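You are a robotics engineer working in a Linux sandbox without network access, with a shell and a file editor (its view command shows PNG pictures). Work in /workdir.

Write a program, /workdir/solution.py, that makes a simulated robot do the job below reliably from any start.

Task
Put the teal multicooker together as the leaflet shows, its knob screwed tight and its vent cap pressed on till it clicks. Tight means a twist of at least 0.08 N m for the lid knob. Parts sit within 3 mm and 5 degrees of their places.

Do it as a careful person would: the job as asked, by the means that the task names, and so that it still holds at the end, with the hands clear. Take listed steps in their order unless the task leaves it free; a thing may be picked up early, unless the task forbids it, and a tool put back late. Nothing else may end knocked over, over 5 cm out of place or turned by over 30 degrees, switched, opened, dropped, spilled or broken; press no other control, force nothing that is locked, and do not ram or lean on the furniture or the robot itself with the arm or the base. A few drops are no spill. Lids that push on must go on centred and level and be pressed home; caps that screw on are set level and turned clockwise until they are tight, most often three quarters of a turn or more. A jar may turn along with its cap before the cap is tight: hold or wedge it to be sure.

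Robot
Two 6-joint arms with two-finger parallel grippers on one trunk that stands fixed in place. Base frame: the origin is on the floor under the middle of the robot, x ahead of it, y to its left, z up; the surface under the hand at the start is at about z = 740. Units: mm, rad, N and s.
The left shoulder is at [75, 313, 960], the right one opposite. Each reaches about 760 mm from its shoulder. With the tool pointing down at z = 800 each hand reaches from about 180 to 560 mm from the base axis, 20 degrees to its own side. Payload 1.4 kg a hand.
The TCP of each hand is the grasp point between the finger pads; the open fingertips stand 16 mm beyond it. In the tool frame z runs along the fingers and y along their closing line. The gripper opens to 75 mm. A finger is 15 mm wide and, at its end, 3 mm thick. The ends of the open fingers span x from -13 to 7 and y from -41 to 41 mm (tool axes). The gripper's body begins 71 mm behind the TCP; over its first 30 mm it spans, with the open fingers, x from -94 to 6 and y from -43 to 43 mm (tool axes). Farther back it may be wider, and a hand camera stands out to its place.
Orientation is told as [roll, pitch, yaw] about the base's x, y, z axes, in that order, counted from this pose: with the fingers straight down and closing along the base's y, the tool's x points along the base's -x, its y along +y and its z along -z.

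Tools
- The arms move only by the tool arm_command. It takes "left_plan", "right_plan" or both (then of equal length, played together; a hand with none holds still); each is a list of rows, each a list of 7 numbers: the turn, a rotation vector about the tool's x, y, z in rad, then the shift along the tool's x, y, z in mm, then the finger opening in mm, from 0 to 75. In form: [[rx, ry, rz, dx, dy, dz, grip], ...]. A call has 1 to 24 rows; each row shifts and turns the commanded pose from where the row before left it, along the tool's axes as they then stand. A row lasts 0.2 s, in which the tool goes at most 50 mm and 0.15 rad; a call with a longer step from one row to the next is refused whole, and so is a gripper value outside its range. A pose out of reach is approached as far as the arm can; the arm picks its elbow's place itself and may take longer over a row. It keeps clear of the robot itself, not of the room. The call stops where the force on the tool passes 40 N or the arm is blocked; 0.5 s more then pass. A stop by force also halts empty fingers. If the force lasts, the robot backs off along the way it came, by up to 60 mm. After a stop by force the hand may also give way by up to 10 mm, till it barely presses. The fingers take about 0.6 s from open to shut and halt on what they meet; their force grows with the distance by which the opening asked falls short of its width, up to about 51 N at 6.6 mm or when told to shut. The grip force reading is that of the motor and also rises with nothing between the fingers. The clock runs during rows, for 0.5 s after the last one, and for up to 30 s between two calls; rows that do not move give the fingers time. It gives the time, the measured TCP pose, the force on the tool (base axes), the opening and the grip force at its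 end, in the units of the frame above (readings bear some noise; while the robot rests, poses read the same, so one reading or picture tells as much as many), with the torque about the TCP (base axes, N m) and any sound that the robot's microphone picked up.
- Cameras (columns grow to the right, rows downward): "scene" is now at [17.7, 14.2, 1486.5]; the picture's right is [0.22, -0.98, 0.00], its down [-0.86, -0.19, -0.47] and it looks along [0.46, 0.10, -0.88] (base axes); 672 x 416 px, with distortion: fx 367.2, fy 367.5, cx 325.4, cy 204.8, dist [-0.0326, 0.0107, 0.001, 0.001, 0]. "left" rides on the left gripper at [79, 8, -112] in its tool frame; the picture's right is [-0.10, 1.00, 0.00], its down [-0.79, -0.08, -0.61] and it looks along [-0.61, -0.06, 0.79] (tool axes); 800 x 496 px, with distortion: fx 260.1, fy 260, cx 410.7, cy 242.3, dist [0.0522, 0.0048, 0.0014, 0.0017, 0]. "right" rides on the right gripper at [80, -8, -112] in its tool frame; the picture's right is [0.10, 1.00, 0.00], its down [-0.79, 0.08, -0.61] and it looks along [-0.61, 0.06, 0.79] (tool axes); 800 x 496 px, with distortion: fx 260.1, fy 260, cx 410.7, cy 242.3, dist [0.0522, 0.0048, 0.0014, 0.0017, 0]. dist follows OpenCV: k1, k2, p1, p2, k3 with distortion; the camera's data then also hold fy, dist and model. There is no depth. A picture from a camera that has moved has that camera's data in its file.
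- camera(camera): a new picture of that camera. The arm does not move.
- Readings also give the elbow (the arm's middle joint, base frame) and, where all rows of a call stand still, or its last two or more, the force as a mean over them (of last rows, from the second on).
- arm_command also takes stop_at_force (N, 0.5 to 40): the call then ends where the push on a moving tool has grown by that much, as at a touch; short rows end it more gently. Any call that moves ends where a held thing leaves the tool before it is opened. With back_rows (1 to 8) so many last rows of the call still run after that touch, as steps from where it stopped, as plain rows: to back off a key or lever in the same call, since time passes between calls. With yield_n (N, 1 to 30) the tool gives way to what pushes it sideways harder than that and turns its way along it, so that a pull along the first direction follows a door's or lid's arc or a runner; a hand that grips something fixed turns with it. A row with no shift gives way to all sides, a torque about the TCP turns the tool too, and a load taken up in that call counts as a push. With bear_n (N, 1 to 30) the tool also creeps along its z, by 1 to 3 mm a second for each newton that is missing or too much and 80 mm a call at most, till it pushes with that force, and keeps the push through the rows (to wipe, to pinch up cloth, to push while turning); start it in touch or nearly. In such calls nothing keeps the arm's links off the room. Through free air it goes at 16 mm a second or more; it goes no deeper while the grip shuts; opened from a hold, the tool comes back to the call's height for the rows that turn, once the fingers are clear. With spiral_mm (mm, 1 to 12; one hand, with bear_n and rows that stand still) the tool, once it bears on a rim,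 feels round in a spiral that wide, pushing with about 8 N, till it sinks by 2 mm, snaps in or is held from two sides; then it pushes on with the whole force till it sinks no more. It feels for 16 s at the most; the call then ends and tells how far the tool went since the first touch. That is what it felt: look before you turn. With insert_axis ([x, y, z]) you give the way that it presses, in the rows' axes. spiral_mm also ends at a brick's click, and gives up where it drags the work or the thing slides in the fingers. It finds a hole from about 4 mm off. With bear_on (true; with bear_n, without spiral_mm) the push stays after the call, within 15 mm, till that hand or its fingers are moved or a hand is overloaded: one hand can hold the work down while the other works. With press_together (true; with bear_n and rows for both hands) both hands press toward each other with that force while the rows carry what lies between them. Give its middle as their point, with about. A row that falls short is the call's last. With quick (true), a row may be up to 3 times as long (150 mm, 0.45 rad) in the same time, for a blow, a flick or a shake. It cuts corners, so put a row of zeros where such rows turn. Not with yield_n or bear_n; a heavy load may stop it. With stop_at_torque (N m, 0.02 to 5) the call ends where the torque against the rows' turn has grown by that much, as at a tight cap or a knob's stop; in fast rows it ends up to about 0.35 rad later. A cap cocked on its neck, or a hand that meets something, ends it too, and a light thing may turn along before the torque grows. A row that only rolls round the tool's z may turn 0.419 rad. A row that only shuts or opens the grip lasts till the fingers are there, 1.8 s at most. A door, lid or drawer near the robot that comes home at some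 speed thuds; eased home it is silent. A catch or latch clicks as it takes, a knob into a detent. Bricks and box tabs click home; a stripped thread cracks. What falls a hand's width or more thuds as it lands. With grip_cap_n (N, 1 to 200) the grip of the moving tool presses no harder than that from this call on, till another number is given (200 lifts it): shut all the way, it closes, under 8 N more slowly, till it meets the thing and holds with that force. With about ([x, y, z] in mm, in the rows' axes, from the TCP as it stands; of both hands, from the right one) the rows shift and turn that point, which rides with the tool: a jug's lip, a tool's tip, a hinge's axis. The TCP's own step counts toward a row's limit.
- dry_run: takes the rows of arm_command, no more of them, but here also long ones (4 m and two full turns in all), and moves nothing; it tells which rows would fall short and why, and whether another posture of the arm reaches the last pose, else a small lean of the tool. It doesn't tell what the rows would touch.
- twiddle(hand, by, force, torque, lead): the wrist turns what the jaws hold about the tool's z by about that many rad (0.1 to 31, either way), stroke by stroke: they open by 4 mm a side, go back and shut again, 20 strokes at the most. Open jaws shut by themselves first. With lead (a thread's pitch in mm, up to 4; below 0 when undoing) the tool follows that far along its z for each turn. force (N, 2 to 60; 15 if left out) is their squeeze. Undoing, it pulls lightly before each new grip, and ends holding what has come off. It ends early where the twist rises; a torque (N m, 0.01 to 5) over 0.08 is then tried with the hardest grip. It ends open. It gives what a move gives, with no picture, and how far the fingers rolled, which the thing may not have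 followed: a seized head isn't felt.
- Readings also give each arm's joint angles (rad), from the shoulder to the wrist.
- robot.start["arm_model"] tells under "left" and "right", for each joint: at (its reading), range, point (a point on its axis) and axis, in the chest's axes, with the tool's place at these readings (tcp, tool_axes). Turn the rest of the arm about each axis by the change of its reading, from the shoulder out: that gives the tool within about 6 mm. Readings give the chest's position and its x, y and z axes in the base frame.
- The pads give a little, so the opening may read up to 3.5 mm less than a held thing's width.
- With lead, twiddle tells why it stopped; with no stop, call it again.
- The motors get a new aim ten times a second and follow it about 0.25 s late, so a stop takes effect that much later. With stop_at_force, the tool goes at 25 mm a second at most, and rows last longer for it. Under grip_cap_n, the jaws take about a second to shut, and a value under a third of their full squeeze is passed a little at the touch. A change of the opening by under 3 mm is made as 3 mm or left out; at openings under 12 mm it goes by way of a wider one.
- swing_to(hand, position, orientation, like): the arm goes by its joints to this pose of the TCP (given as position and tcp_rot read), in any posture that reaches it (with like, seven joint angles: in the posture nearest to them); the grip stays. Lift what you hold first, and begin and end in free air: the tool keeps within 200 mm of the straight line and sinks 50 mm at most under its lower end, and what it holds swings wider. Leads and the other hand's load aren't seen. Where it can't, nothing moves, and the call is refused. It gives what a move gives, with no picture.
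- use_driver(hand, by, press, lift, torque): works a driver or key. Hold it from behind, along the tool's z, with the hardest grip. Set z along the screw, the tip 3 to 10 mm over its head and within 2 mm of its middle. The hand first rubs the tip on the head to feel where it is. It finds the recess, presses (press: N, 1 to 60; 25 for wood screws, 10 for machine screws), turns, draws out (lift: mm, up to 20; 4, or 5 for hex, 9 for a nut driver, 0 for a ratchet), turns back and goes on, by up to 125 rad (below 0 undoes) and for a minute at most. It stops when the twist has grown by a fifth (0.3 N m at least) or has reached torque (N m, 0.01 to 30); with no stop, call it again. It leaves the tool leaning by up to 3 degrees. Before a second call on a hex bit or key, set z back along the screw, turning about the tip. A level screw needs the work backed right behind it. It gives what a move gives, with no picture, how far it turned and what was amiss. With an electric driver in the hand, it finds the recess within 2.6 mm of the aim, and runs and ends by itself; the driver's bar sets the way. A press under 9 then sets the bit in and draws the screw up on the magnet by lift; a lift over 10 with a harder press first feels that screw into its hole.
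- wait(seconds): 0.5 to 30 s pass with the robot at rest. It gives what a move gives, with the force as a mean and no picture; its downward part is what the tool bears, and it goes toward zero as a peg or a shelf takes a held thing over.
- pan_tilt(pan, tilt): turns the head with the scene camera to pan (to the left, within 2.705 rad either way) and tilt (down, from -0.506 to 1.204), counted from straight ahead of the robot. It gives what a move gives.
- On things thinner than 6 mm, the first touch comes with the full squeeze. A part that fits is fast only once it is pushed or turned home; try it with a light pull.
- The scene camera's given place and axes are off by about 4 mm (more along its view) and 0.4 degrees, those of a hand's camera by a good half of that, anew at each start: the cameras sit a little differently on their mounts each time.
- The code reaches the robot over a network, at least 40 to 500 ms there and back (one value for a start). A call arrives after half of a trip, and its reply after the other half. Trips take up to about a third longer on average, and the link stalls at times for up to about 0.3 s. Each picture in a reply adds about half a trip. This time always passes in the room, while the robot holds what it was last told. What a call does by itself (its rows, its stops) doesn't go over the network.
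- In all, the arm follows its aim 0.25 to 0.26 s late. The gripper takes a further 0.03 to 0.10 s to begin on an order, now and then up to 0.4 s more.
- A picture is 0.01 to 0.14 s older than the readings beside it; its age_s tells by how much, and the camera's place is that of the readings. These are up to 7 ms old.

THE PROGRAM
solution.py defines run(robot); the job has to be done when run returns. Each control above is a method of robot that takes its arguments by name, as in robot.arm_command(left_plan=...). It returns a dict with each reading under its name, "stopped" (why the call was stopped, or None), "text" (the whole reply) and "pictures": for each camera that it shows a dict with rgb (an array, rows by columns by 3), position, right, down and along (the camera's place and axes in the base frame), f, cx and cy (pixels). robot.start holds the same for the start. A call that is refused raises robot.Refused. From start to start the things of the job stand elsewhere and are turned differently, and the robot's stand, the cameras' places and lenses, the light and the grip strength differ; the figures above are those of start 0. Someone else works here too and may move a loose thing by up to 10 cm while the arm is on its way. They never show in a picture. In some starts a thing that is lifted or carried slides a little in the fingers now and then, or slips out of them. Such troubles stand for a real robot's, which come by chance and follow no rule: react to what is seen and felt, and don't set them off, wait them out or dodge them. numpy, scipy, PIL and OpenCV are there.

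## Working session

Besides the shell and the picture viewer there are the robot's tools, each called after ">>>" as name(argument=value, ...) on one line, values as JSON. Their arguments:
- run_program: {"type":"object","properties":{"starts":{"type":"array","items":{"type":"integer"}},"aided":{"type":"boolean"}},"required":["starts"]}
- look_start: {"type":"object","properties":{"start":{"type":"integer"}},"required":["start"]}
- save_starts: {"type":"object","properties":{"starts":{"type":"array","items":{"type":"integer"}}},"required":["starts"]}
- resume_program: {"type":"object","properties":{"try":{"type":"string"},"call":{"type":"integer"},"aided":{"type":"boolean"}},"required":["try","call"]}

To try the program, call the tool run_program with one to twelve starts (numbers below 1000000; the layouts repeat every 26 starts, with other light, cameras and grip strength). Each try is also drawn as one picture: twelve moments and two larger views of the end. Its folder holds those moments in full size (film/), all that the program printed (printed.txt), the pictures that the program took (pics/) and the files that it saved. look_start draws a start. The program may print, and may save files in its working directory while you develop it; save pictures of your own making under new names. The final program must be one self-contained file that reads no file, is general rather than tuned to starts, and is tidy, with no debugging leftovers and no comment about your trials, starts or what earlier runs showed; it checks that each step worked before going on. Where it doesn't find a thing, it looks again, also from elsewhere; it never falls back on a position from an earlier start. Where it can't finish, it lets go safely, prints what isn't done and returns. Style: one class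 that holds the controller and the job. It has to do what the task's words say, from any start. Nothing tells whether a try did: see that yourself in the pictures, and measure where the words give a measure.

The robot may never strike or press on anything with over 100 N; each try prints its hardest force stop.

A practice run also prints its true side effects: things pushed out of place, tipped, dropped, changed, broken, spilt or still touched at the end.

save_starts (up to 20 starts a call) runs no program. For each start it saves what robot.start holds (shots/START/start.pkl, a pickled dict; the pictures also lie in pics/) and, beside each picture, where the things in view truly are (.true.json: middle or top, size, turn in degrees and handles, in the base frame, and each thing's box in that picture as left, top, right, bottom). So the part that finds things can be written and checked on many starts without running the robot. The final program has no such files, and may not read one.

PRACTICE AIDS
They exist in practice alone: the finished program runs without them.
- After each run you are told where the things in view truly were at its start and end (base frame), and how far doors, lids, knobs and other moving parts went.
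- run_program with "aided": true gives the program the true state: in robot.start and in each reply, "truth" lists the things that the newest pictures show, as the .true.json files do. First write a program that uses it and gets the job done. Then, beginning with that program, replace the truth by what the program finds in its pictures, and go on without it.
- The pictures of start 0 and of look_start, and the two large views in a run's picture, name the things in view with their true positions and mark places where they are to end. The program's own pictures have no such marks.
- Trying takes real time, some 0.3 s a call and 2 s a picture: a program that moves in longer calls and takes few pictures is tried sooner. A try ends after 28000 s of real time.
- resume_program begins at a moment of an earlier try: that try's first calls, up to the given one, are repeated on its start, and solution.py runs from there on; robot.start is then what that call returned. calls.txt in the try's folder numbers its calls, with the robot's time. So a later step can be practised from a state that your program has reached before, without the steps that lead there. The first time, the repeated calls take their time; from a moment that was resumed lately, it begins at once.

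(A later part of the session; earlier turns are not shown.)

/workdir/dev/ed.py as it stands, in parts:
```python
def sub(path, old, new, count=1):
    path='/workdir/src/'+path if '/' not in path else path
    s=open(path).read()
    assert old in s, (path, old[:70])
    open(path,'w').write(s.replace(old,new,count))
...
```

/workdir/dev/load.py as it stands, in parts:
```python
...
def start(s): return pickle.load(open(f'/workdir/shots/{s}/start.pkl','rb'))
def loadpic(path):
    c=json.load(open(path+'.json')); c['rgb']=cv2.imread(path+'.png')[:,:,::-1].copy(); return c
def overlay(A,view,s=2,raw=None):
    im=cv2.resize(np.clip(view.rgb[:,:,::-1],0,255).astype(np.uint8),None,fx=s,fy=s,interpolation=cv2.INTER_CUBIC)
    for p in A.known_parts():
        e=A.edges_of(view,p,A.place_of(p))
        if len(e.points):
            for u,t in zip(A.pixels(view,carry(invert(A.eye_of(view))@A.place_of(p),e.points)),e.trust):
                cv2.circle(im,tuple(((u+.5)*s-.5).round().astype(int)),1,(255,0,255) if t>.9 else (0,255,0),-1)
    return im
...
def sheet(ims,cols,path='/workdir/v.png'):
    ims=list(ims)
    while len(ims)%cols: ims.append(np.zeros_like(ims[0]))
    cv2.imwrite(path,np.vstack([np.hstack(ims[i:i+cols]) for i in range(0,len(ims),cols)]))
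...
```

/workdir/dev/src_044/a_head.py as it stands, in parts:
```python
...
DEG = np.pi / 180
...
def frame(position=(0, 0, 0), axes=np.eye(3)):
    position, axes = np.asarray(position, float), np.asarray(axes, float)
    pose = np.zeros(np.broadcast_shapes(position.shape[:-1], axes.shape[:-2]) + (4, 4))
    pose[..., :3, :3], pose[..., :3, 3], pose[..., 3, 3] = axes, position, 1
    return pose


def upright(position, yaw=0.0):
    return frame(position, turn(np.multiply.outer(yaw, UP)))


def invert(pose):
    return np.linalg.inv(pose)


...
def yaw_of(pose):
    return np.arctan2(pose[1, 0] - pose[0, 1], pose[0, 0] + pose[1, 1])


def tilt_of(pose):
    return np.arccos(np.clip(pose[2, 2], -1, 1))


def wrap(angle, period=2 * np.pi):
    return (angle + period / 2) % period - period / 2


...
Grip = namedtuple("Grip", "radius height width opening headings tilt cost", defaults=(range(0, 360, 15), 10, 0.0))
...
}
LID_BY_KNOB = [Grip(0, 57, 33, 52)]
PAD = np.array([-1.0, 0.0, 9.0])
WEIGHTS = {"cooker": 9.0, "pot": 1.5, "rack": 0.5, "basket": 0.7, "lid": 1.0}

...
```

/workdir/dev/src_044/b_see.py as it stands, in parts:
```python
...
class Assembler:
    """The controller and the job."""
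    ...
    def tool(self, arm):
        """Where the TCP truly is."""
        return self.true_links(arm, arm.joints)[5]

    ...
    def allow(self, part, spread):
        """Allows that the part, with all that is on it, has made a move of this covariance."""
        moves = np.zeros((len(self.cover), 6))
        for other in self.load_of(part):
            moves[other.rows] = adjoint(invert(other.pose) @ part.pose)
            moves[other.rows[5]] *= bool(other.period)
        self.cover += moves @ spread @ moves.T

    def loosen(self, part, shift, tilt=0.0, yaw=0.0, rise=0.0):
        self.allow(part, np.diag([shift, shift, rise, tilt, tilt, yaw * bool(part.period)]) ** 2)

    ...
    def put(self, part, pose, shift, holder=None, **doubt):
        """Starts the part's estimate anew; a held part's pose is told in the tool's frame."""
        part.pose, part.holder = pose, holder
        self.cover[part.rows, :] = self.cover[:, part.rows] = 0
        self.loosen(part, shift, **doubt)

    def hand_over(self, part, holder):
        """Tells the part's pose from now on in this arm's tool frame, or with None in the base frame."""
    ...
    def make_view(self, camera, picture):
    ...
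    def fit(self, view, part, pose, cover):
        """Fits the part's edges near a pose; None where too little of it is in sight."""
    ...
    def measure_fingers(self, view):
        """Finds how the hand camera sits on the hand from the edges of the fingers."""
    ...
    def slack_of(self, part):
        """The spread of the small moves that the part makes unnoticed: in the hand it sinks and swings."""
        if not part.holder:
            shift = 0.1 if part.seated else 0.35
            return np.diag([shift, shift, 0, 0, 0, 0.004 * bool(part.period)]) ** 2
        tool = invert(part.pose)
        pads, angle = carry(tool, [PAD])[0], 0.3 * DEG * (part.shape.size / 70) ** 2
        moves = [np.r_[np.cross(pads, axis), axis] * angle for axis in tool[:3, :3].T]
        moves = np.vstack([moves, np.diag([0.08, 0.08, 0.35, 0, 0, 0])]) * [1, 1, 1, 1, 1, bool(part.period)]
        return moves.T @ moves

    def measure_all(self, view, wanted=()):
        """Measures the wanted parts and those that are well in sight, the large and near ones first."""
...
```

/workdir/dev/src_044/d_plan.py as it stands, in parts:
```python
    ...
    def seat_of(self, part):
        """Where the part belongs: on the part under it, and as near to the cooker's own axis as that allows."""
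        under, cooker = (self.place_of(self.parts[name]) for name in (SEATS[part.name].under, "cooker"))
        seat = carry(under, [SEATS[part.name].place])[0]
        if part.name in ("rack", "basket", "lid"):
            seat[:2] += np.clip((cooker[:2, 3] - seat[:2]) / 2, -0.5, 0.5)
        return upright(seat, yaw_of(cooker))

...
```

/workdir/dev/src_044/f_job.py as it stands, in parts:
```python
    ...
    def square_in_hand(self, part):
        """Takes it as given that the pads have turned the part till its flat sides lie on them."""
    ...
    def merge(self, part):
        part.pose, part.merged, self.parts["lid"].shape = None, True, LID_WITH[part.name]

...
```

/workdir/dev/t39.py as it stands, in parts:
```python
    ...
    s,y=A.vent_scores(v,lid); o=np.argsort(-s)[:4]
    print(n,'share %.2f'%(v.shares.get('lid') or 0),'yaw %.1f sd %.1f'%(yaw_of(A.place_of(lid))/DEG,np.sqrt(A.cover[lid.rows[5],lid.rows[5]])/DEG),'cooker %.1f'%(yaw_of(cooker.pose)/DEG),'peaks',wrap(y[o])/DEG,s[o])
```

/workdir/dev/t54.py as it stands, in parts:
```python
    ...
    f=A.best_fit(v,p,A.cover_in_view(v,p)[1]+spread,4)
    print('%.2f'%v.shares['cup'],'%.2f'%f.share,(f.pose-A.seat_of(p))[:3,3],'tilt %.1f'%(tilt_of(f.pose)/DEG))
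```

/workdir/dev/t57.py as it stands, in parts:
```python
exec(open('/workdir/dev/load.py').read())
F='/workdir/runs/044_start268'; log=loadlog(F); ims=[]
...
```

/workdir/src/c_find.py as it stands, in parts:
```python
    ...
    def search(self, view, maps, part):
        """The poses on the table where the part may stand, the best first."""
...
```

```bash
cd /workdir; cat dev/resume.py dev/p16.py dev/load.py dev/rec.py; cat runs/045_start3001/pics/535_left.json | head -c 900
```

```text
def restore(robot, folder, i):
    """The Assembler as it was just before look i of an earlier try (resume at call i - 1)."""
    rec = Recorder(robot)
    log = pickle.load(open("/workdir/runs/%s/log.pkl" % folder, "rb"))
    A = Assembler(SimpleNamespace(start=log[0][2])); A.robot = rec
    vars(A).update(pickle.load(open("/workdir/runs/%s/s%03d.pkl" % (folder, i), "rb")))
    for q in A.parts.values():
        q.grips = LID_BY_KNOB if q.name == "lid" and A.parts["knob"].merged else GRIPS[q.name]
        q.shape = SHAPES[q.name] if q.name != "lid" or not A.parts["cap"].merged else LID_WITH["knob" if A.parts["knob"].merged else "cap"]
    for q in A.parts.values(): vars(q).update({k:v for k,v in vars(A.make_part(q.name,q.rows)).items() if k not in vars(q)}); q.failures=A.make_part(q.name,q.rows).failures
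    for a in A.arms.values(): vars(a).setdefault('skew', np.zeros(3))
    rec.log = [("start", {}, log[0][2])] + [("x", {}, {"pictures": {}})] * (i - 1)
    instrument(A, rec); A.h0 = np.eye(3); A.searched = True
    return A, rec

def run(robot):
    A, rec = restore(robot, "042_start241", 81)
    A.parts["rack"].fallen = True; A.searched = False
    try:
        steps = list(A.steps())[2:]
        while steps and A.complete(steps[0][1]):
            steps.pop(0)
        A.complete(A.empty_hands)
        print("left", [w for w, _ in steps])
        endcheck(A, rec)
    finally:
        rec.save()
import sys,glob,json,pickle,os,time
os.environ['OMP_NUM_THREADS']='1';os.environ['OPENBLAS_NUM_THREADS']='1'
exec(''.join(open(f).read() for f in sorted(glob.glob('/workdir/src/[a-y]_*.py'))))
np.set_printoptions(precision=1,suppress=True,linewidth=200)
NAMES={'mini multicooker':'cooker','inner pot':'pot','steam rack':'rack','steamer basket':'basket','steel lid':'lid','drip cup':'cup','rice paddle':'paddle','vent cap':'cap','lid knob':'knob'}
def truth(s):
    W={}
    for c in ['scene','left','right']:
        for t in json.load(open(f'/workdir/shots/{s%26}/pics/000_{c}.true.json'))['things']:
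            if t['name'] in NAMES:
                n=NAMES[t['name']]; W[n]=upright((*t['centre'][:2],740),t['yaw']*DEG)@frame((0,2.5*(n=='cooker'),0))
    return W
def start(s): return pickle.load(open(f'/workdir/shots/{s}/start.pkl','rb'))
def loadpic(path):
    c=json.load(open(path+'.json')); c['rgb']=cv2.imread(path+'.png')[:,:,::-1].copy(); return c
def overlay(A,view,s=2,raw=None):
    im=cv2.resize(np.clip(view.rgb[:,:,::-1],0,255).astype(np.uint8),None,fx=s,fy=s,interpolation=cv2.INTER_CUBIC)
    for p in A.known_parts():
        e=A.edges_of(view,p,A.place_of(p))
        if len(e.points):
            for u,t in zip(A.pixels(view,carry(invert(A.eye_of(view))@A.place_of(p),e.points)),e.trust):
                cv2.circle(im,tuple(((u+.5)*s-.5).round().astype(int)),1,(255,0,255) if t>.9 else (0,255,0),-1)
    return im
def loadlog(folder):
    log=pickle.load(open(folder+'/log.pkl','rb'))
    files={c:iter(sorted(glob.glob(f'{folder}/pics/*_{c}.png'),key=lambda f:int(os.path.basename(f).split('_')[0]))) for c in ('scene','left','right')}
    for i,(name,kw,r) in enumerate(log):
        for c,p in r['pictures'].items():
            f=next(files[c],None)
            if f: p['rgb']=cv2.imread(f)[:,:,::-1].copy(); p['file']=f
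    return log
def sheet(ims,cols,path='/workdir/v.png'):
    ims=list(ims)
    while len(ims)%cols: ims.append(np.zeros_like(ims[0]))
    cv2.imwrite(path,np.vstack([np.hstack(ims[i:i+cols]) for i in range(0,len(ims),cols)]))
def at(folder,i,log=None):
    """The Assembler just before look number i, and that picture."""
    log=log or loadlog(folder)
    A=Assembler(SimpleNamespace(start=log[0][2])); vars(A).update(pickle.load(open('%s/s%03d.pkl'%(folder,i),'rb')))
    for q in A.parts.values(): q.grips=LID_BY_KNOB if q.name=='lid' and A.parts['knob'].merged else GRIPS[q.name]
    for q in A.parts.values(): q.shape=SHAPES[q.name] if q.name!='lid' or not A.parts['cap'].merged else LID_WITH['knob' if A.parts['knob'].merged else 'cap']
    for q in A.parts.values(): vars(q).update({k:v for k,v in vars(A.make_part(q.name,q.rows)).items() if k not in vars(q)}); q.failures=A.make_part(q.name,q.rows).failures
    for a in A.arms.values(): vars(a).setdefault('skew',np.zeros(3))
    cam=log[i][1]['camera']; v=A.make_view(cam,log[i][2]['pictures'][cam]); v.shares={}; return A,v
def scatter(x,y,xl,yl,title,size=(300,220),col=None):
    W,H=size; im=np.full((H,W,3),255,np.uint8)
    P=lambda a,b:(int((a-xl[0])/(xl[1]-xl[0])*W),int(H-(b-yl[0])/(yl[1]-yl[0])*H))
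    for g in range(int(yl[0])//5*5,int(yl[1])+1,5): cv2.line(im,P(xl[0],g),P(xl[1],g),(220,220,220) if g else (120,120,120))
    cv2.line(im,P(0,yl[0]),P(0,yl[1]),(120,120,120))
    for k,(a,b) in enumerate(zip(x,y)): cv2.circle(im,P(a,b),2,(200,60,0) if col is None else col[k],-1)
    cv2.putText(im,title,(3,14),0,0.45,(0,0,0)); cv2.rectangle(im,(0,0),(W-1,H-1),(0,0,0)); return im
def status(A,v,p,pose=None,s=2,crop=True):
    """Overlay: green found, red missed, yellow weak; a tick shows the offset x4."""
    pose=A.place_of(p) if pose is None else pose
    e=A.edges_of(v,p,pose); px,n,_=A.projected(v,e,invert(A.eye_of(v))@pose); off,sure=A.nearest_edges(v,e,px,n,3.5)
    im=cv2.resize(np.clip(v.rgb[:,:,::-1]*0.85,0,255).astype(np.uint8),None,fx=s,fy=s,interpolation=cv2.INTER_CUBIC)
    U=lambda u:tuple(((u+.5)*s-.5).round().astype(int))
    for u,m,o,su in zip(px,n,off,sure):
        c=(0,255,255) if su<0.5 else (0,255,0) if abs(o)<1.1 else (0,0,255)
        cv2.circle(im,U(u),2,c,-1)
        if su>=0.5: cv2.line(im,U(u),U(u+3*o*m),c,1)
    if crop:
        c=((px.min(0)+px.max(0))/2*s).astype(int); W,H=800,620; x=int(np.clip(c[0]-W/2,0,im.shape[1]-W)); y=int(np.clip(c[1]-H/2,0,im.shape[0]-H)); im=im[y:y+H,x:x+W]
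    return im


# ---- development hooks
import pickle, sys, traceback
np.set_printoptions(precision=1, suppress=True, linewidth=220)


class Recorder:
    def __init__(self, robot):
        self.robot, self.Refused = robot, robot.Refused
        self.start = robot.start
        self.log = [("start", {}, self.slim(robot.start))]

    def slim(self, reply):
        r = dict(reply)
        r["pictures"] = {k: {a: b for a, b in v.items() if a != "rgb"} for k, v in r.get("pictures", {}).items()}
        return r

    def __getattr__(self, name):
        def call(**kw):
            reply = getattr(self.robot, name)(**kw)
            self.log.append((name, kw, self.slim(reply)))
            return reply
        return call

    def save(self):
        pickle.dump(self.log, open("log.pkl", "wb"))
{"position": [271.8, -2.0, 982.6], "right": [-0.0662, 0.9977, -0.017], "down": [0.6347, 0.0553, 0.7708], "along": [0.7699, 0.0403, -0.6368], "f": 260.1, "cx": 410.7, "cy": 242.3, "fy": 260.0, "dist": [0.0522, 0.0048, 0.0014, 0.0017, 0], "model": "radial", "age_s": 0.083}
```

```bash
cd /workdir; ls -d runs/044*; for d in runs/044_start* runs/039_start* runs/042_start*; do echo "$(basename $d): $(awk '/TAKE paddle/{p=1} p' $d/trace.txt | grep -E 'look (left|right).*paddle' | grep -oE '\| paddle.*' | sed -E 's/ +/ /g' | python3 -c "
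import sys,re
o=[]
for l in sys.stdin:
    l=l.split('| ')[1] if l.count('|')>1 and l.startswith('| paddle') else l
    y=re.search(r' yaw (-?[\d.]+)',l); d=re.search(r'dyaw (-?\d+)',l)
    o.append(('H' if 'inhand' in l else '')+(d.group(1) if d else '?')+('(%s)'%y.group(1) if y else ''))
print(' '.join(o[-8:]))")"; done
```

```text
runs/044_start229
runs/044_start244
runs/044_start261
runs/044_start263
runs/044_start264
runs/044_start266
runs/044_start268
runs/044_start272
runs/044_start275
runs/044_start277
runs/044_start280
runs/044_start284
044_start229: -1 -1 H0 H0 H0(0.4) H1(-0.1) H0(-0.2) 0(-0.3)
044_start244: -0 0 H-0 H-0 H0(0.6) H1(0.4) H0(0.9) 0(1.1)
044_start261: 0 0 H1 H1 H1(0.3) H1(0.4) H1(-0.3) 1(-0.4)
044_start263: -0 0 H0 H0 H1(0.9) H1(0.3) H1(0.6) 1(0.7)
044_start264: 0 1 H0 H1 H1(0.0) H1(0.2) H1(-0.2) 1(-0.2)
044_start266: 2 2 H-0 H0 H0(0.1) H-0(-0.5) H0(-0.2) -1(-1.0)
044_start268: 1 0 H-0 H-0 H0(0.0) H0(0.1) H-0(-0.5) -0(-0.5)
044_start272: 1 1 H0 H1 H1(-0.0) H1(0.1) H0(-0.9) -0(-1.2)
044_start275: 0 0 H0 H0 H0(0.1) H1(-0.1) H-1(-0.2) -1(-0.6)
044_start277: 1 1 H0 H0 H0(0.0) H0(-0.4) H1(-0.1) 0(-0.4)
044_start280: 0 0 H0 H-0 H-0(0.0) H0(0.1) H1(-0.5) -1(-0.8)
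044_start284: 0 0 H-1 H-1 H-0(-0.2) H0(0.3) H-0(-0.4) -0(-0.5)
039_start209: 1 1 H1 H1 H1(-0.1) H1(-0.0) H1(-0.2) 1(-0.4)
039_start221: -0 -0 H0 H0 H0(0.9) H1(0.6) H0(0.2) 0(0.0)
039_start222: -0 0 H-0 H-0 H0(-0.1) H0(-0.0) H0(-0.2) 0(-0.5)
039_start223: 1 0 H1 H1 H-0(-0.2) H-0(-0.4) H0(-0.3) 0(-0.4)
039_start224: -0 0 H-0 H-0 H0(0.3) H1(0.2) H-0(-0.6) 0(-0.5)
039_start225: 0 0 H0 H1 H1(0.2) H1(0.2) H0(-0.2) -0(-0.7)
039_start227: 1 0 H-0 H-0 H0(-0.4) H0(0.1) H1(-0.7) 0(-0.9)
039_start228: 0 0 H-1 H-0 H-0(0.2) H-0(0.3) H-0(0.4) -1(0.1)
039_start229: 
039_start230: H0(-0.3) H0(0.0) H0(-0.4) H0(-0.1) H-0(0.4) H1(-0.0) H0(-0.4) 0(-0.3)
039_start231: 0 1 H1 H1 H0(-0.4) H1(-0.2) H1(-0.3) 0(-0.0)
039_start233: 1 1 H1 H0 H1(-0.3) H0(-0.1) H1(0.1) 1(-0.0)
042_start241: 
042_start243: 0 0 H-0 H1 H0(-0.1) H0(-0.1) H0(-0.2) 0(-0.5)
042_start244: -0 -0 H-0 H-0 H0(0.3) H-0(0.3) H-0(0.2) 0(0.7)
042_start247: -0 -0 H0 H0 H0(-0.2) H0(-0.1) H1(-0.2) 1(-0.2)
042_start250: -1 -0 H1 H1 H1(0.3) H1(-0.1) H1(-0.1) 1(-0.1)
042_start251: -0 0 H-0 H-0 H0(0.7) H0(-0.1) H1(0.7) 0(-0.1)
042_start254: 0 -0 H0 H0 H-1(-0.9) H-1(-0.3) H-1(-0.3) -1(-0.6)
042_start255: -0 -0 H-0 H0 H-0(-0.3) H-0(-0.3) H0(-0.0) 0(-0.3)
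042_start256: 1 1 H0 H1 H-0(0.2) H1(-0.2) H1(-0.1) 1(-0.5)
042_start257: 1 1 H0 H0 H-0(-0.6) H1(-0.2) H-0(0.0) 0(0.3)
```

```bash
cd /workdir; cat > dev/t59.py <<'EOF'
exec(open('/workdir/dev/load.py').read())
d='runs/045_start3001/pics/'
st=start(11)
for c in ('left','right','scene'): st['pictures'][c]=loadpic(d+'000_'+c) if os.path.exists(d+'000_'+c+'.png') else st['pictures'][c]
A=Assembler(SimpleNamespace(start=start(11)))
C=upright((353,107,740),-75*DEG)@frame((0,2.5,0))
P=A.parts
A.put(P['cooker'],C,0.5,yaw=0.3*DEG); P['cooker'].aimed=True; A.front_lead=200
for n in ('pot','basket','lid','cup'):
    A.put(P[n],A.seat_of(P[n]),1.0,yaw=0.5*DEG); P[n].seated=True; P[n].aimed=True
for n in ('cap','knob'): P[n].seated=True; A.merge(P[n])
arm=A.arms['left']; ims=[]
for k,gap in (('524',2.5),('526',2.5),('535',2.5),('540',18)):
    arm.gap=gap
    for rep in range(3):
        v=A.make_view('left',loadpic(d+k+'_left'))
        if k=='540': print('fingers',A.measure_fingers(v))
        v.shares=A.measure_all(v,{'cooker','lid','basket'})
    T=invert(P['cooker'].pose)@A.tool(arm)
    print(k,{a:round(b,2) for a,b in v.shares.items() if b},'closing dir yaw rel cooker %.1f'%(wrap(np.arctan2(T[1,1],T[0,1]),np.pi)/DEG),'tcp',T[:3,3], 'z',T[:3,2]*100)
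    if k=='540':
        for y in (-10,-5,0,5):
            pose=A.seat_of(P['paddle'])@upright((0,0,0),y*DEG); A.put(P['paddle'],pose,1.0)
            f=A.fit(v,P['paddle'],pose,np.diag([1.5,1.5,1,2*DEG,2*DEG,4*DEG])**2)
            print(y,'share %.2f'%f.share,'yaw %.1f'%(wrap(yaw_of(f.pose)-yaw_of(P['cooker'].pose),np.pi)/DEG),'tilt %.1f'%(tilt_of(f.pose)/DEG))
    ims.append(overlay(A,v)[:640,560:1500])
sheet(ims,2)
EOF
python3 dev/t59.py
```

```text
524 {} closing dir yaw rel cooker -0.8 tcp [111.3  -4.  193.9] z [  1.7  26.5 -96.4]
526 {} closing dir yaw rel cooker -4.3 tcp [101.7  -5.5 184.5] z [  3.   20.6 -97.8]
535 {'cooker': np.float64(0.51), 'lid': np.float64(0.78), 'basket': np.float64(0.99), 'pot': np.float64(1.0)} closing dir yaw rel cooker -5.4 tcp [100.8  -4.9 146.4] z [  3.4  21.3 -97.6]
fingers 0.9723680377558005
fingers 0.9728896858288406
fingers 0.9731675808646528
540 {'lid': np.float64(0.98)} closing dir yaw rel cooker -6.0 tcp [100.5  -3.4 206.4] z [  4.4  21.8 -97.5]Traceback (most recent call last):
  File "/workdir/dev/t59.py", line 25, in <module>
    print(y,'share %.2f'%f.share,'yaw %.1f'%(wrap(yaw_of(f.pose)-yaw_of(P['cooker'].pose),np.pi)/DEG),'tilt %.1f'%(tilt_of(f.pose)/DEG))
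                         ^^^^^^^
AttributeError: 'NoneType' object has no attribute 'share'
```

View /workdir/v.png

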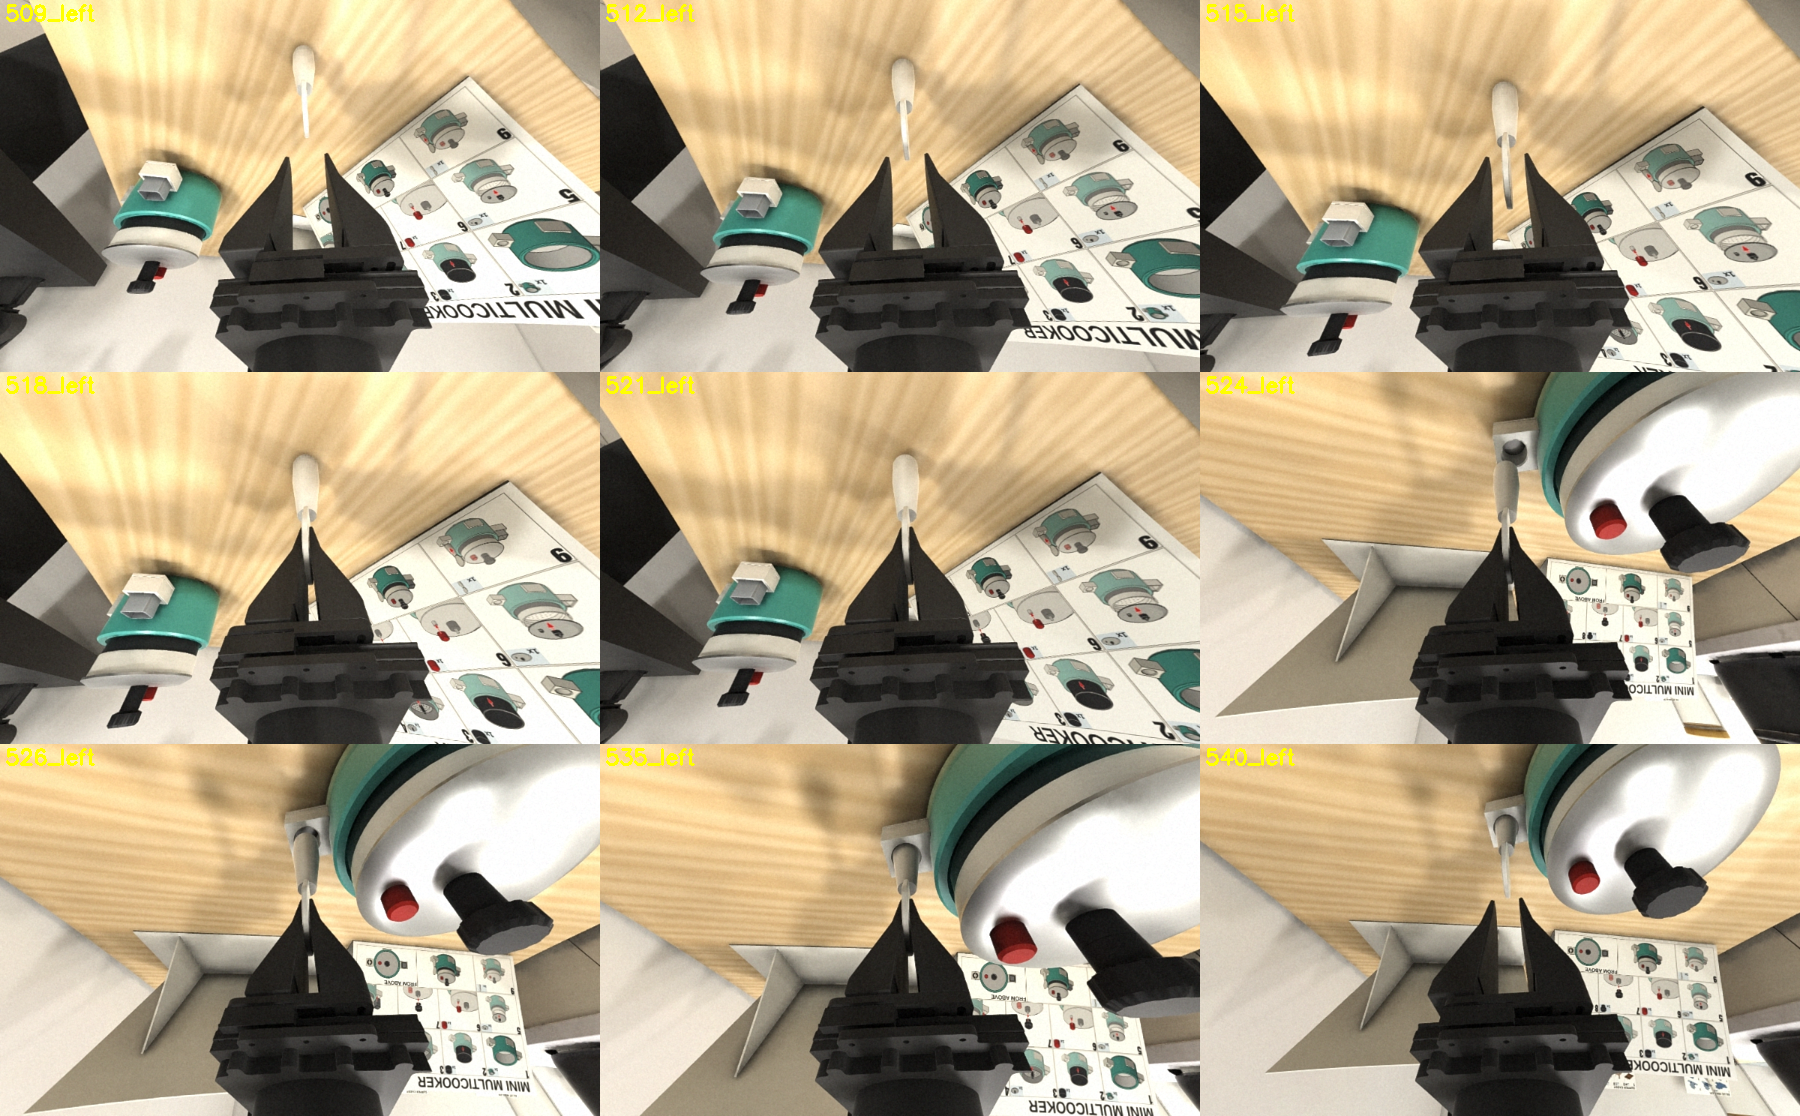

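```bash
cd /workdir; cat > dev/t59.py <<'EOF'
exec(open('/workdir/dev/load.py').read())
d='runs/045_start3001/pics/'
for seed in range(4):
    A=Assembler(SimpleNamespace(start=start(11))); A.random=np.random.default_rng(seed)
    A.arms['right'].joints=A.PARKED.copy()
    C=upright((353,107,740),-75*DEG)@frame((0,2.5,0))
    P=A.parts
    A.put(P['cooker'],C,0.5,yaw=0.3*DEG); P['cooker'].aimed=True; A.front_lead=200
    for n in ('pot','basket','lid','cup'):
        A.put(P[n],A.seat_of(P[n]),1.0,yaw=0.5*DEG); P[n].seated=True; P[n].aimed=True
    for n in ('cap','knob'): P[n].seated=True; A.merge(P[n])
    arm=A.arms['left']; ims=[]
    for k,gap in (('540',18),('540',18),('509',26),('515',26),('504',44),('540',18)):
        arm.gap=gap; v=A.make_view('left',loadpic(d+k+'_left')); A.measure_fingers(v); v.shares=A.measure_all(v,{'cooker','lid','basket'})
    pad=P['paddle']; A.put(pad,upright((469,482,740),-148*DEG),3.0,yaw=2*DEG); pad.aimed=True
    for k in ('509','512','515'):
        arm.gap=26; v=A.make_view('left',loadpic(d+k+'_left')); v.shares=A.measure_all(v,{'paddle'})
    arm.gap=2.5; v=A.make_view('left',loadpic(d+'518_left')); A.hand_over(pad,arm)
    across=np.r_[pad.pose[1,:3],0,0,0]; A.cover[np.ix_(pad.rows,pad.rows)]+=np.outer(across,across); A.loosen(pad,0.3,tilt=0.5*DEG,yaw=3*DEG,rise=0.3); A.square_in_hand(pad)
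    print('seed',seed)
    for k in ('518','521','524','526','535'):
        v=A.make_view('left',loadpic(d+k+'_left'))
        if k=='524': A.allow(pad,4*A.slack_of(pad))
        v.shares=A.measure_all(v,{'paddle'}|({'cooker'} if k>'521' else set()))
        T=invert(P['cooker'].pose)@A.tool(arm)
        print(' ',k,{a:float(round(b,2)) for a,b in v.shares.items() if b},'hand yaw rel cooker %.1f'%(wrap(np.arctan2(T[1,1],T[0,1]),np.pi)/DEG),'closing axis in paddle (deg)',pad.pose[1,:3]/DEG, 'cooker yaw %.1f'%(yaw_of(P['cooker'].pose)/DEG))
        if seed==0: ims.append(overlay(A,v)[:640,560:1200])
    if seed==0: sheet(ims[1:],2)
EOF
python3 dev/t59.py
```

```text
seed 0
  518 {'paddle': 0.87, 'cooker': 0.84, 'cup': 0.95} hand yaw rel cooker -73.1 closing axis in paddle (deg) [-57.3   0.   -0. ] cooker yaw -74.8
  521 {'paddle': 0.9, 'cooker': 0.85, 'cup': 0.97} hand yaw rel cooker -73.1 closing axis in paddle (deg) [-57.3   0.    0. ] cooker yaw -74.9
  524 {'cooker': 0.69, 'lid': 0.9, 'paddle': 0.89, 'basket': 0.99} hand yaw rel cooker -1.0 closing axis in paddle (deg) [-57.1   4.4  -0.3] cooker yaw -74.8
  526 {'cooker': 0.73, 'lid': 0.89, 'paddle': 0.83, 'basket': 0.99} hand yaw rel cooker -4.6 closing axis in paddle (deg) [-57.1   4.8  -0.2] cooker yaw -74.7
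  535 {'cooker': 0.67, 'lid': 0.79, 'basket': 0.99, 'paddle': 0.69} hand yaw rel cooker -6.0 closing axis in paddle (deg) [-57.1   4.8  -0.2] cooker yaw -74.5
seed 1
  518 {'paddle': 0.87, 'cooker': 0.84, 'cup': 0.95} hand yaw rel cooker -73.0 closing axis in paddle (deg) [-57.3   0.   -0. ] cooker yaw -74.9
  521 {'paddle': 0.9, 'cooker': 0.85, 'cup': 0.97} hand yaw rel cooker -73.0 closing axis in paddle (deg) [-57.3   0.    0. ] cooker yaw -74.9
  524 {'cooker': 0.72, 'lid': 0.9, 'paddle': 0.94, 'basket': 0.99} hand yaw rel cooker -0.9 closing axis in paddle (deg) [-57.3   0.4  -0.2] cooker yaw -74.9
  526 {'cooker': 0.73, 'lid': 0.88, 'paddle': 0.88, 'basket': 0.99} hand yaw rel cooker -4.6 closing axis in paddle (deg) [-57.3   0.6  -0.2] cooker yaw -74.7
  535 {'cooker': 0.67, 'lid': 0.79, 'basket': 0.99, 'paddle': 0.82} hand yaw rel cooker -5.9 closing axis in paddle (deg) [-57.3   0.7  -0.2] cooker yaw -74.5
seed 2
  518 {'paddle': 0.87, 'cooker': 0.84, 'cup': 0.95} hand yaw rel cooker -73.1 closing axis in paddle (deg) [-57.3   0.   -0. ] cooker yaw -74.8
  521 {'paddle': 0.9, 'cooker': 0.85, 'cup': 0.97} hand yaw rel cooker -73.1 closing axis in paddle (deg) [-57.3   0.    0. ] cooker yaw -74.9
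  524 {'cooker': 0.68, 'lid': 0.9, 'paddle': 0.9, 'basket': 0.99} hand yaw rel cooker -1.0 closing axis in paddle (deg) [-57.1   4.3  -0.3] cooker yaw -74.8
  526 {'cooker': 0.72, 'lid': 0.89, 'paddle': 0.83, 'basket': 0.99} hand yaw rel cooker -4.6 closing axis in paddle (deg) [-57.1   4.7  -0.2] cooker yaw -74.7
  535 {'cooker': 0.67, 'lid': 0.79, 'basket': 0.99, 'paddle': 0.69} hand yaw rel cooker -5.9 closing axis in paddle (deg) [-57.1   4.6  -0.1] cooker yaw -74.5
seed 3
  518 {'paddle': 0.87, 'cooker': 0.83, 'cup': 0.95} hand yaw rel cooker -72.9 closing axis in paddle (deg) [-57.3   0.   -0. ] cooker yaw -74.9
  521 {'paddle': 0.9, 'cooker': 0.85, 'cup': 0.97} hand yaw rel cooker -72.9 closing axis in paddle (deg) [-57.3   0.    0. ] cooker yaw -74.9
  524 {'cooker': 0.68, 'lid': 0.9, 'paddle': 0.9, 'basket': 0.99} hand yaw rel cooker -0.8 closing axis in paddle (deg) [-57.1   4.4  -0.3] cooker yaw -74.8
  526 {'cooker': 0.72, 'lid': 0.88, 'paddle': 0.83, 'basket': 0.99} hand yaw rel cooker -4.5 closing axis in paddle (deg) [-57.1   4.8  -0.2] cooker yaw -74.7
  535 {'cooker': 0.68, 'lid': 0.8, 'basket': 0.99, 'paddle': 0.72} hand yaw rel cooker -5.9 closing axis in paddle (deg) [-57.1   4.9  -0.2] cooker yaw -74.5
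```

```bash
cd /workdir; cat dev/ed.py; grep -n '"cup", "paddle"' src/*.py; for d in runs/044_start* runs/042_start* runs/039_start*; do echo "$(basename $d): $(grep 'CENTRED lid' $d/trace.txt | sed -E 's/CENTRED lid //; s/ +/ /g; s/\] \[[^]]*\]$/]/' | tr '\n' ';')"; done | cut -c1-420
```

```text
def sub(path, old, new, count=1):
    path='/workdir/src/'+path if '/' not in path else path
    s=open(path).read()
    assert old in s, (path, old[:70])
    open(path,'w').write(s.replace(old,new,count))
def cut(path, first, last, new):
    """Replaces from the text `first` up to (not including) the text `last` (None: the end)."""
    path='/workdir/src/'+path if '/' not in path else path
    s=open(path).read(); a=s.index(first); b=len(s) if last is None else s.index(last,a+1)
    open(path,'w').write(s[:a]+new+s[b:])
src/c_find.py:125:        small = ("cap", "knob", "cup", "paddle")
src/c_find.py:140:        turned = 15 * DEG * (part.name in ("cup", "paddle"))
src/d_plan.py:237:        takings = {name: self.taking_costs(self.parts[name]) for name in ("cup", "paddle")}
src/f_job.py:115:        if part.name in ("cup", "paddle"):
src/f_job.py:402:        return all(self.install(self.parts[name]) for name in ("cup", "paddle")) and self.square_lid()
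044_start229: 417 False [-0.7 -2.8] true [-1.4 -3.4];435 True [-0.3 0.7] true [-1.4 0.6];515 True [0.4 1.3] true [-0.4 0.6];
044_start244: 534 False [-1.4 -2.1] true [-2.2 -1.8];549 True [-1.1 1. ] true [-1.2 1.2];646 True [-0.8 0.1] true [-1.2 1.2];
044_start261: 402 False [-1.6 -1.5] true [-1.2 -3.2];415 True [-0.8 -0.4] true [-1.2 -1.2];496 True [-0.7 0.5] true [-1.2 -1.2];
044_start263: 434 False [-1.8 2. ] true [-2.6 1.3];450 True [-0.2 -0.3] true [ 0.4 -0.7];582 True [ 1. -0.3] true [ 0.4 -0.7];
044_start264: 393 False [-2.9 -1.5] true [-3.2 -2.2];410 True [ 0.4 -0.1] true [-0.2 0.8];494 True [ 0.1 -0. ] true [-0.2 0.8];
044_start266: 400 False [-1.1 -3. ] true [-1.1 -3.3];419 True [-0.7 -0.5] true [-0.1 -0.3];502 True [-0.5 -0.4] true [-0.1 -0.3];
044_start268: 489 False [ 2.1 -2.8] true [ 2.8 -2.2];502 True [0. 1.1] true [-0.2 2.8];716 True [0.5 2.4] true [-0.2 2.8];
044_start272: 403 False [-2. -1.7] true [-2.2 -3.2];420 True [0. 0.9] true [-0.2 0.8];501 True [-0. 1.2] true [-0.2 0.8];
044_start275: 389 False [-1.7 -1.7] true [-3.2 -2.2];405 True [0.7 1.1] true [-0.2 0.8];481 False [1.1 2. ] true [-0.2 0.8];498 True [-0.3 0.2] true [-1.2 -0.2];
044_start277: 388 False [ 0.5 -2.1] true [ 0.8 -2.8];406 True [-0.2 -0.4] true [-0.2 -0.8];507 True [ 0.9 -0.3] true [-0.2 0.2];
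044_start280: 402 False [-1.5 -1.5] true [-1.2 -3.2];420 True [ 0.6 -0.7] true [ 0.8 -1.2];499 True [ 0.5 -0.9] true [ 0.8 -1.2];
044_start284: 405 False [-2.2 -1.8] true [-2.4 -3.6];419 True [0.5 0.8] true [0.6 1.4];494 False [1.4 1.8] true [0.6 1.4];511 True [-0.1 1.5] true [-0.4 1.4];
042_start241: 
042_start243: 457 False [-0.9 1. ] true [-0.5 1.4];472 True [-0.4 -0.1] true [-0.5 0.4];555 True [0.7 0.8] true [-0.5 0.4];
042_start244: 451 False [-1.5 1. ] true [-2.8 1.8];471 True [1.3 0.9] true [1.2 1.8];566 True [1.2 1.2] true [0.2 1.8];
042_start247: 382 False [ 1.5 -0.2] true [2.5 1. ];399 True [-0.7 1.6] true [-1.5 2. ];470 False [-0. 2.6] true [-1.5 1. ];488 True [-0. -0.] true [-0.5 -1. ];
042_start250: 460 False [-1.3 2. ] true [-2.2 2.2];476 True [0.2 1.3] true [-0.2 1.2];558 True [0.9 1.5] true [-0.2 1.2];
042_start251: 395 False [ 0.4 -2.3] true [ 1.4 -2.7];409 True [0.5 0.7] true [1.4 1.3];507 True [1.1 0.6] true [1.4 1.3];
042_start254: 432 False [-2.1 -1.6] true [-2.1 -2.3];454 True [ 0.2 -0.3] true [-0.1 -0.3];531 True [0.6 0.6] true [-0.1 -0.3];
042_start255: 431 False [-2.8 -0.6] true [-3.4 -2.4];449 True [-0.4 0.3] true [-0.4 -0.4];527 True [0.3 1. ] true [-0.4 -0.4];
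042_start256: 433 False [-2.5 2.5] true [-3.4 2.4];453 True [0. 1.3] true [-0.4 1.4];468 True [-0.1 1.1] true [-0.4 1.4];548 True [0.9 2. ] true [-0.4 1.4];
042_start257: 397 False [-2.9 -0.3] true [-2.4 -0.6];410 True [0.5 0.2] true [0.6 0.4];483 True [1.3 1. ] true [0.6 0.4];
039_start209: 430 False [ 1.4 -2.3] true [ 2.8 -2.2];447 True [0. 0.8] true [-0.2 0.8];529 True [0.5 2.5] true [-0.2 0.8];
039_start221: 464 False [-3.3 0.6] true [-3.1 0.7];478 True [-0.1 -0. ] true [0.9 0.7];551 True [-0.5 -0.7] true [0.9 0.7];
039_start222: 376 False [-2.5 0.3] true [-2.5 0. ];392 True [0.2 0.5] true [-0.5 1. ];500 True [0.5 1.6] true [-0.5 1. ];
039_start223: 440 False [-3.3 -0.3] true [-2.4 -1.6];460 False [0.2 1.4] true [0.6 1.4];481 True [-0.3 0.6] true [0.6 0.4];555 True [0.7 1.5] true [0.6 0.4];
039_start224: 405 False [-2.6 1.8] true [-3.2 0.8];420 True [ 1. -0.7] true [ 0.8 -0.2];500 True [ 1.1 -0.2] true [ 0.8 -0.2];
039_start225: 449 False [3.1 1.1] true [2.5 2. ];467 True [-1.3 0. ] true [-1.5 -0. ];569 True [-1.1 0.1] true [-1.5 -0. ];
039_start227: 398 False [-3.3 0.8] true [-3.2 -1.2];411 False [2.9 0.6] true [1.8 0.8];424 False [-1.3 1.5] true [-1.2 1.8];437 True [-0.7 0.6] true [-0.2 0.8];516 True [-0.5 1.4] true [-0.2 0.8];
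039_start228: 421 False [ 3.3 -0.7] true [3.5 0. ];438 True [-1.5 0.4] true [-1.5 1. ];452 True [-1. -0.] true [-1.5 0. ];565 True [-0.8 -0.5] true [-1.5 0. ];
039_start229: 515 False [ 2.4 -0.9] true [3.6 0.6];535 True [-0. 1.] true [-0.4 1.6];
039_start230: 455 False [1.7 2. ] true [1.6 2.4];477 True [-0.2 -0.8] true [0.6 0.4];606 True [0.5 0.6] true [-0.4 0.4];
039_start231: 460 False [ 2.4 -2. ] true [ 2.6 -1.6];477 True [-0.3 0.1] true [-0.4 0.4];558 True [0. 1.] true [-0.4 0.4];
039_start233: 450 False [-2.5 1.7] true [-2.5 2.4];467 True [0.2 0.4] true [-0.5 0.4];542 True [0.5 0.8] true [-0.5 0.4];
```

```bash
cd /workdir; for d in runs/044_start* runs/042_start*; do echo "$(basename $d): $(awk '/TAKE paddle/{p=1} p' $d/trace.txt | grep -E 'look (left|right).*paddle.*inhand' | sed -E 's/.*inhand \[[^]]*\] (\[[^]]*\]).*/\1/; s/ +/ /g' | tr '\n' ' ')"; done | cut -c1-250
```

```text
044_start229: [0.2 0.4 0.2] [0.2 0.2 0.1] [ 0.1 0.2 -0.1] [ 0.1 0.2 -0.2] [ 0.2 0.2 -0.3] 
044_start244: [0.4 0.3 0. ] [0.4 0.3 0.1] [ 0.3 0.2 -0.1] [ 0.2 0.1 -0.3] [ 0.1 0.2 -0.4] 
044_start261: [ 0.5 0.3 -0.3] [ 0.5 0.3 -0.4] [ 0.5 0.2 -0.6] [ 0.5 0.2 -0.8] [ 0.4 0.2 -0.9] 
044_start263: [0. 0.2 0. ] [ 0. 0.1 -0.1] [-0.3 0.7 -0.3] [-0.6 0.5 -0.6] [-0.8 0.4 -0.7] 
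044_start264: [0.1 0.4 0.1] [0. 0.4 0.1] [-0.1 0.4 -0.1] [-0.1 0.5 -0.1] [-0.2 0.5 -0. ] 
044_start266: [-0.3 -0.1 -0.3] [-0.5 -0.4 -0.4] [-0.5 -0.3 -0.4] [-0.4 -0.4 -0.3] [-0.3 -0.4 -0.4] 
044_start268: [ 0.2 -0. -0.1] [ 0.2 -0.1 -0.1] [ 0.2 -0.1 -0.1] [-0.3 0.1 -0.3] [-0.4 0. -0.3] [-0.5 -0.1 -0.4] [-0.4 -0.1 -0.5] [-0.4 -0.1 -0.4] 
044_start272: [-0.1 0.2 -0.2] [-0.2 0.3 -0.4] [-0.4 0.2 -0.4] [-0.4 0.3 -0.5] [-0.3 0.3 -0.3] 
044_start275: [0.2 0. 0. ] [ 0.2 -0.2 -0.1] [ 0.2 -0. -0. ] [ 0.2 0. -0. ] [0.2 0.1 0.1] 
044_start277: [-0.1 0.1 -0.3] [-0.1 0. -0.4] [-0.3 0.6 -0.5] [-0.2 0.5 -0.5] [-0.3 0.5 -0.5] 
044_start280: [-0.1 0.3 0.1] [-0.2 0.1 0.1] [-0.3 0.1 0.1] [-0.3 0.1 0. ] [-0.3 0.1 0. ] 
044_start284: [-0.1 0.4 -0.1] [-0.2 0.4 -0.1] [-0.4 -0.4 -0.1] [-0.2 -2. -0.5] [-0.3 -1.9 -0.4] 
042_start241: 
042_start243: [-0.1 0.4 -0.4] [-0.1 0.4 -0.5] [-0.2 0.3 -0.6] [-0.3 0.4 -0.7] [-0.3 0.4 -0.8] 
042_start244: [-0.2 0.2 0.1] [-0.1 -0. 0. ] [-0.1 -0. -0.2] [-0.1 0. -0.2] [-0.1 0.1 -0.3] 
042_start247: [-0.3 0.3 0. ] [-0.4 0.4 -0. ] [-0.6 1.4 -0.1] [-0.5 0.6 -0.3] [-0.5 0.6 -0.1] 
042_start250: [-19.4 0.2 -23. ] [-19.5 0.4 -23.2] [-19.8 0.7 -23.3] [-19.8 0.8 -23.3] [-19.8 0.8 -23.3] 
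042_start251: [0.4 0.2 0.1] [0.3 0.3 0. ] [ 0.5 0.6 -0.2] [ 0.4 0.7 -0.3] [ 0.5 -2.8 -0.8] 
042_start254: [-0.3 0.3 -0.1] [-0.4 0.4 -0.1] [-0.6 -0.6 0.3] [-0.4 -0.7 0.2] [-0.5 -0.6 0.3] 
042_start255: [ 0.1 0.3 -0.1] [ 0.1 0.1 -0.3] [ 0. -0.1 -0.4] [ 0. -0. -0.6] [ 0. 0. -0.7] 
042_start256: [-0.2 0.4 -0.4] [-0.2 0.4 -0.4] [-0.3 0.2 -0.5] [-0.3 0.1 -0.6] [-0.3 0.1 -0.6] 
042_start257: [0. 0.3 0.3] [-0. 0.7 0.3] [-0.1 0.7 0.2] [-0.1 0.8 0.2] [-0.2 0.9 0.1] 
```

```bash
cd /workdir; python3 - <<'EOF'
exec(open('dev/ed.py').read())
sub('b_see.py','''        """The spread of the small moves that the part makes unnoticed: in the hand it sinks and swings."""''',
'''        """The spread of the small moves that the part makes unnoticed: in the hand it sinks and swings, and flat
        sides stay on the pads."""''')
sub('b_see.py','''        moves = [np.r_[np.cross(pads, axis), axis] * angle for axis in tool[:3, :3].T]
''','''        axes = tool[:3, :3] * ([0.25, 1, 0.15] if part.name in FLAT_SIDED else 1)
        moves = [np.r_[np.cross(pads, axis), axis] * angle for axis in axes.T]
''')
sub('a_head.py','''LID_BY_KNOB = [Grip(0, 57, 33, 52)]
''','''LID_BY_KNOB = [Grip(0, 57, 33, 52)]
FLAT_SIDED = ("cup", "paddle")
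''')
sub('f_job.py','''if part.name in ("cup", "paddle"):''','''if part.name in FLAT_SIDED:''')
sub('c_find.py','''(part.name in ("cup", "paddle"))''','''(part.name in FLAT_SIDED)''')
EOF
python3 dev/t59.py | grep -E "535|524"; awk '$1>=484 && $1<=503' runs/044_start268/trace.txt | sed -E 's/ +/ /g' | cut -c1-420
```

```text
  524 {'cooker': 0.69, 'lid': 0.9, 'paddle': 0.94, 'basket': 0.99} hand yaw rel cooker -1.0 closing axis in paddle (deg) [-57.3   0.1  -0.2] cooker yaw -74.8
  535 {'cooker': 0.67, 'lid': 0.79, 'basket': 0.99, 'paddle': 0.82} hand yaw rel cooker -5.9 closing axis in paddle (deg) [-57.3   0.2  -0.2] cooker yaw -74.5
  524 {'cooker': 0.68, 'lid': 0.9, 'paddle': 0.94, 'basket': 0.99} hand yaw rel cooker -0.9 closing axis in paddle (deg) [-57.3   0.1  -0.2] cooker yaw -74.9
  535 {'cooker': 0.67, 'lid': 0.79, 'basket': 0.99, 'paddle': 0.82} hand yaw rel cooker -5.9 closing axis in paddle (deg) [-57.3   0.2  -0.2] cooker yaw -74.5
  524 {'cooker': 0.68, 'lid': 0.9, 'paddle': 0.94, 'basket': 0.99} hand yaw rel cooker -1.0 closing axis in paddle (deg) [-57.3   0.1  -0.2] cooker yaw -74.8
  535 {'cooker': 0.67, 'lid': 0.79, 'basket': 0.99, 'paddle': 0.82} hand yaw rel cooker -6.0 closing axis in paddle (deg) [-57.3   0.2  -0.2] cooker yaw -74.5
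  524 {'cooker': 0.68, 'lid': 0.9, 'paddle': 0.94, 'basket': 0.99} hand yaw rel cooker -0.8 closing axis in paddle (deg) [-57.3   0.1  -0.3] cooker yaw -74.8
  535 {'cooker': 0.68, 'lid': 0.79, 'basket': 0.99, 'paddle': 0.85} hand yaw rel cooker -5.9 closing axis in paddle (deg) [-57.3   0.3  -0.3] cooker yaw -74.5
485 LETGO
486 slide l miss [0.9 0.5 0.6] bias [-3 7 6 -8 3 8] push -0.0 off [1.8 1. 0.4] tilt 0.4 yaw 0.0 
487 fingers 45.6 45.9
489 look left coo0.81 lid0.92 bas1.00 kno0.92 | cooker [397.3 117.9 740. ] ERR [ 0.1 -5.3 2.4] ttilt 0 dyaw -1 | lid [399.4 115.2 886.6] off [ 1.5 -1.5 0.1] tilt 0.2 yaw -34.7 ERR [-0.5 -5.8 0.6] ttilt 0 dyaw -1 | knob [399.8 115.8 921.3] off [0.3 0.6 0.7] tilt 0.2 yaw 0.0 ERR [-0.1 -5.2 1.2] ttilt 0
489 CENTRED lid False [ 2.1 -2.8] true [ 2.8 -2.2] [ 0.8 -0.2]
489 TAKE lid left cost 15.4 heading 60 kind 0 tilt 16 spot None yaw 30 t 179
490 travel left [ 48. 40.7 133.5 120. 160.1 -16.5] bias [ -3.7 -4.2 12.1 -11.4 3.4 1.3]
491 look left coo0.80 lid0.96 bas1.00 | lid [399.7 115.5 886.6] off [ 1.5 -1.4 0.1] tilt 0.2 yaw -34.6 ERR [-0.2 -5.5 9.6] ttilt 0 dyaw -0
492 slide l miss [-0.5 0. 0.2] bias [ -3 -4 12 -12 2 0] push -0.0 
493 look left coo0.78 lid0.97 bas1.00 | lid [399.8 115.5 886.6] off [ 1.4 -1.3 0.1] tilt 0.2 yaw -34.6 ERR [-0.1 -5.5 9.6] ttilt 0 dyaw -0
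494 fingers 0 33.0
495 look left coo0.79 lid0.97 bas1.00 | lid [399.8 115.6 886.6] off [ 1.3 -1.3 0.1] tilt 0.2 yaw -34.5 inhand [14.8 -0.3 63.9] [-0.1 0. -0.1] ERR [-0.1 -5.5 9.5] ttilt 0 dyaw -0
496 slide l miss [ 1. -0.7 -1.6] bias [ -2 -11 18 -14 -1 -1] push 1.0 off [-0.4 1. 0.4] tilt 0.4 yaw -34.4 
497 slide l miss [1.3 0.6 0.6] bias [ 0 -7 15 -9 -2 6] push 1.0 off [-0.1 2.3 2.6] tilt 0.4 yaw -0.5 
498 slide l miss [0.5 0.2 0.2] bias [ 1 -6 12 -7 -4 8] push 1.0 off [-0.9 1.9 2.2] tilt 0.3 yaw -0.1 
498 LETGO
499 slide l miss [ 0. 0. -1.6] bias [ 1 -6 12 -7 -4 8] push -0.0 off [-0.9 1.9 0.6] tilt 0.2 yaw -0.1 
500 fingers 46.0 45.9
502 look left coo0.71 lid0.95 bas0.99 cup0.91 | cooker [397.1 118. 740. ] ERR [-0.1 -5.2 2.4] ttilt 0 dyaw -1 | basket [398.3 117.3 847.5] off [1.3 0.5 0.5] tilt 0.2 yaw 0.0 ERR [ 0.4 -7.7 0.5] ttilt 0 | lid [397.2 119.1 886.5] off [-0.7 1.5 0. ] tilt 0.2 yaw -0.3 ERR [ 0.3 -6.8 9.5] ttilt 0 dyaw -0
502 CENTRED lid True [0. 1.1] true [-0.2 2.8] [ 0.8 -0.2]
```

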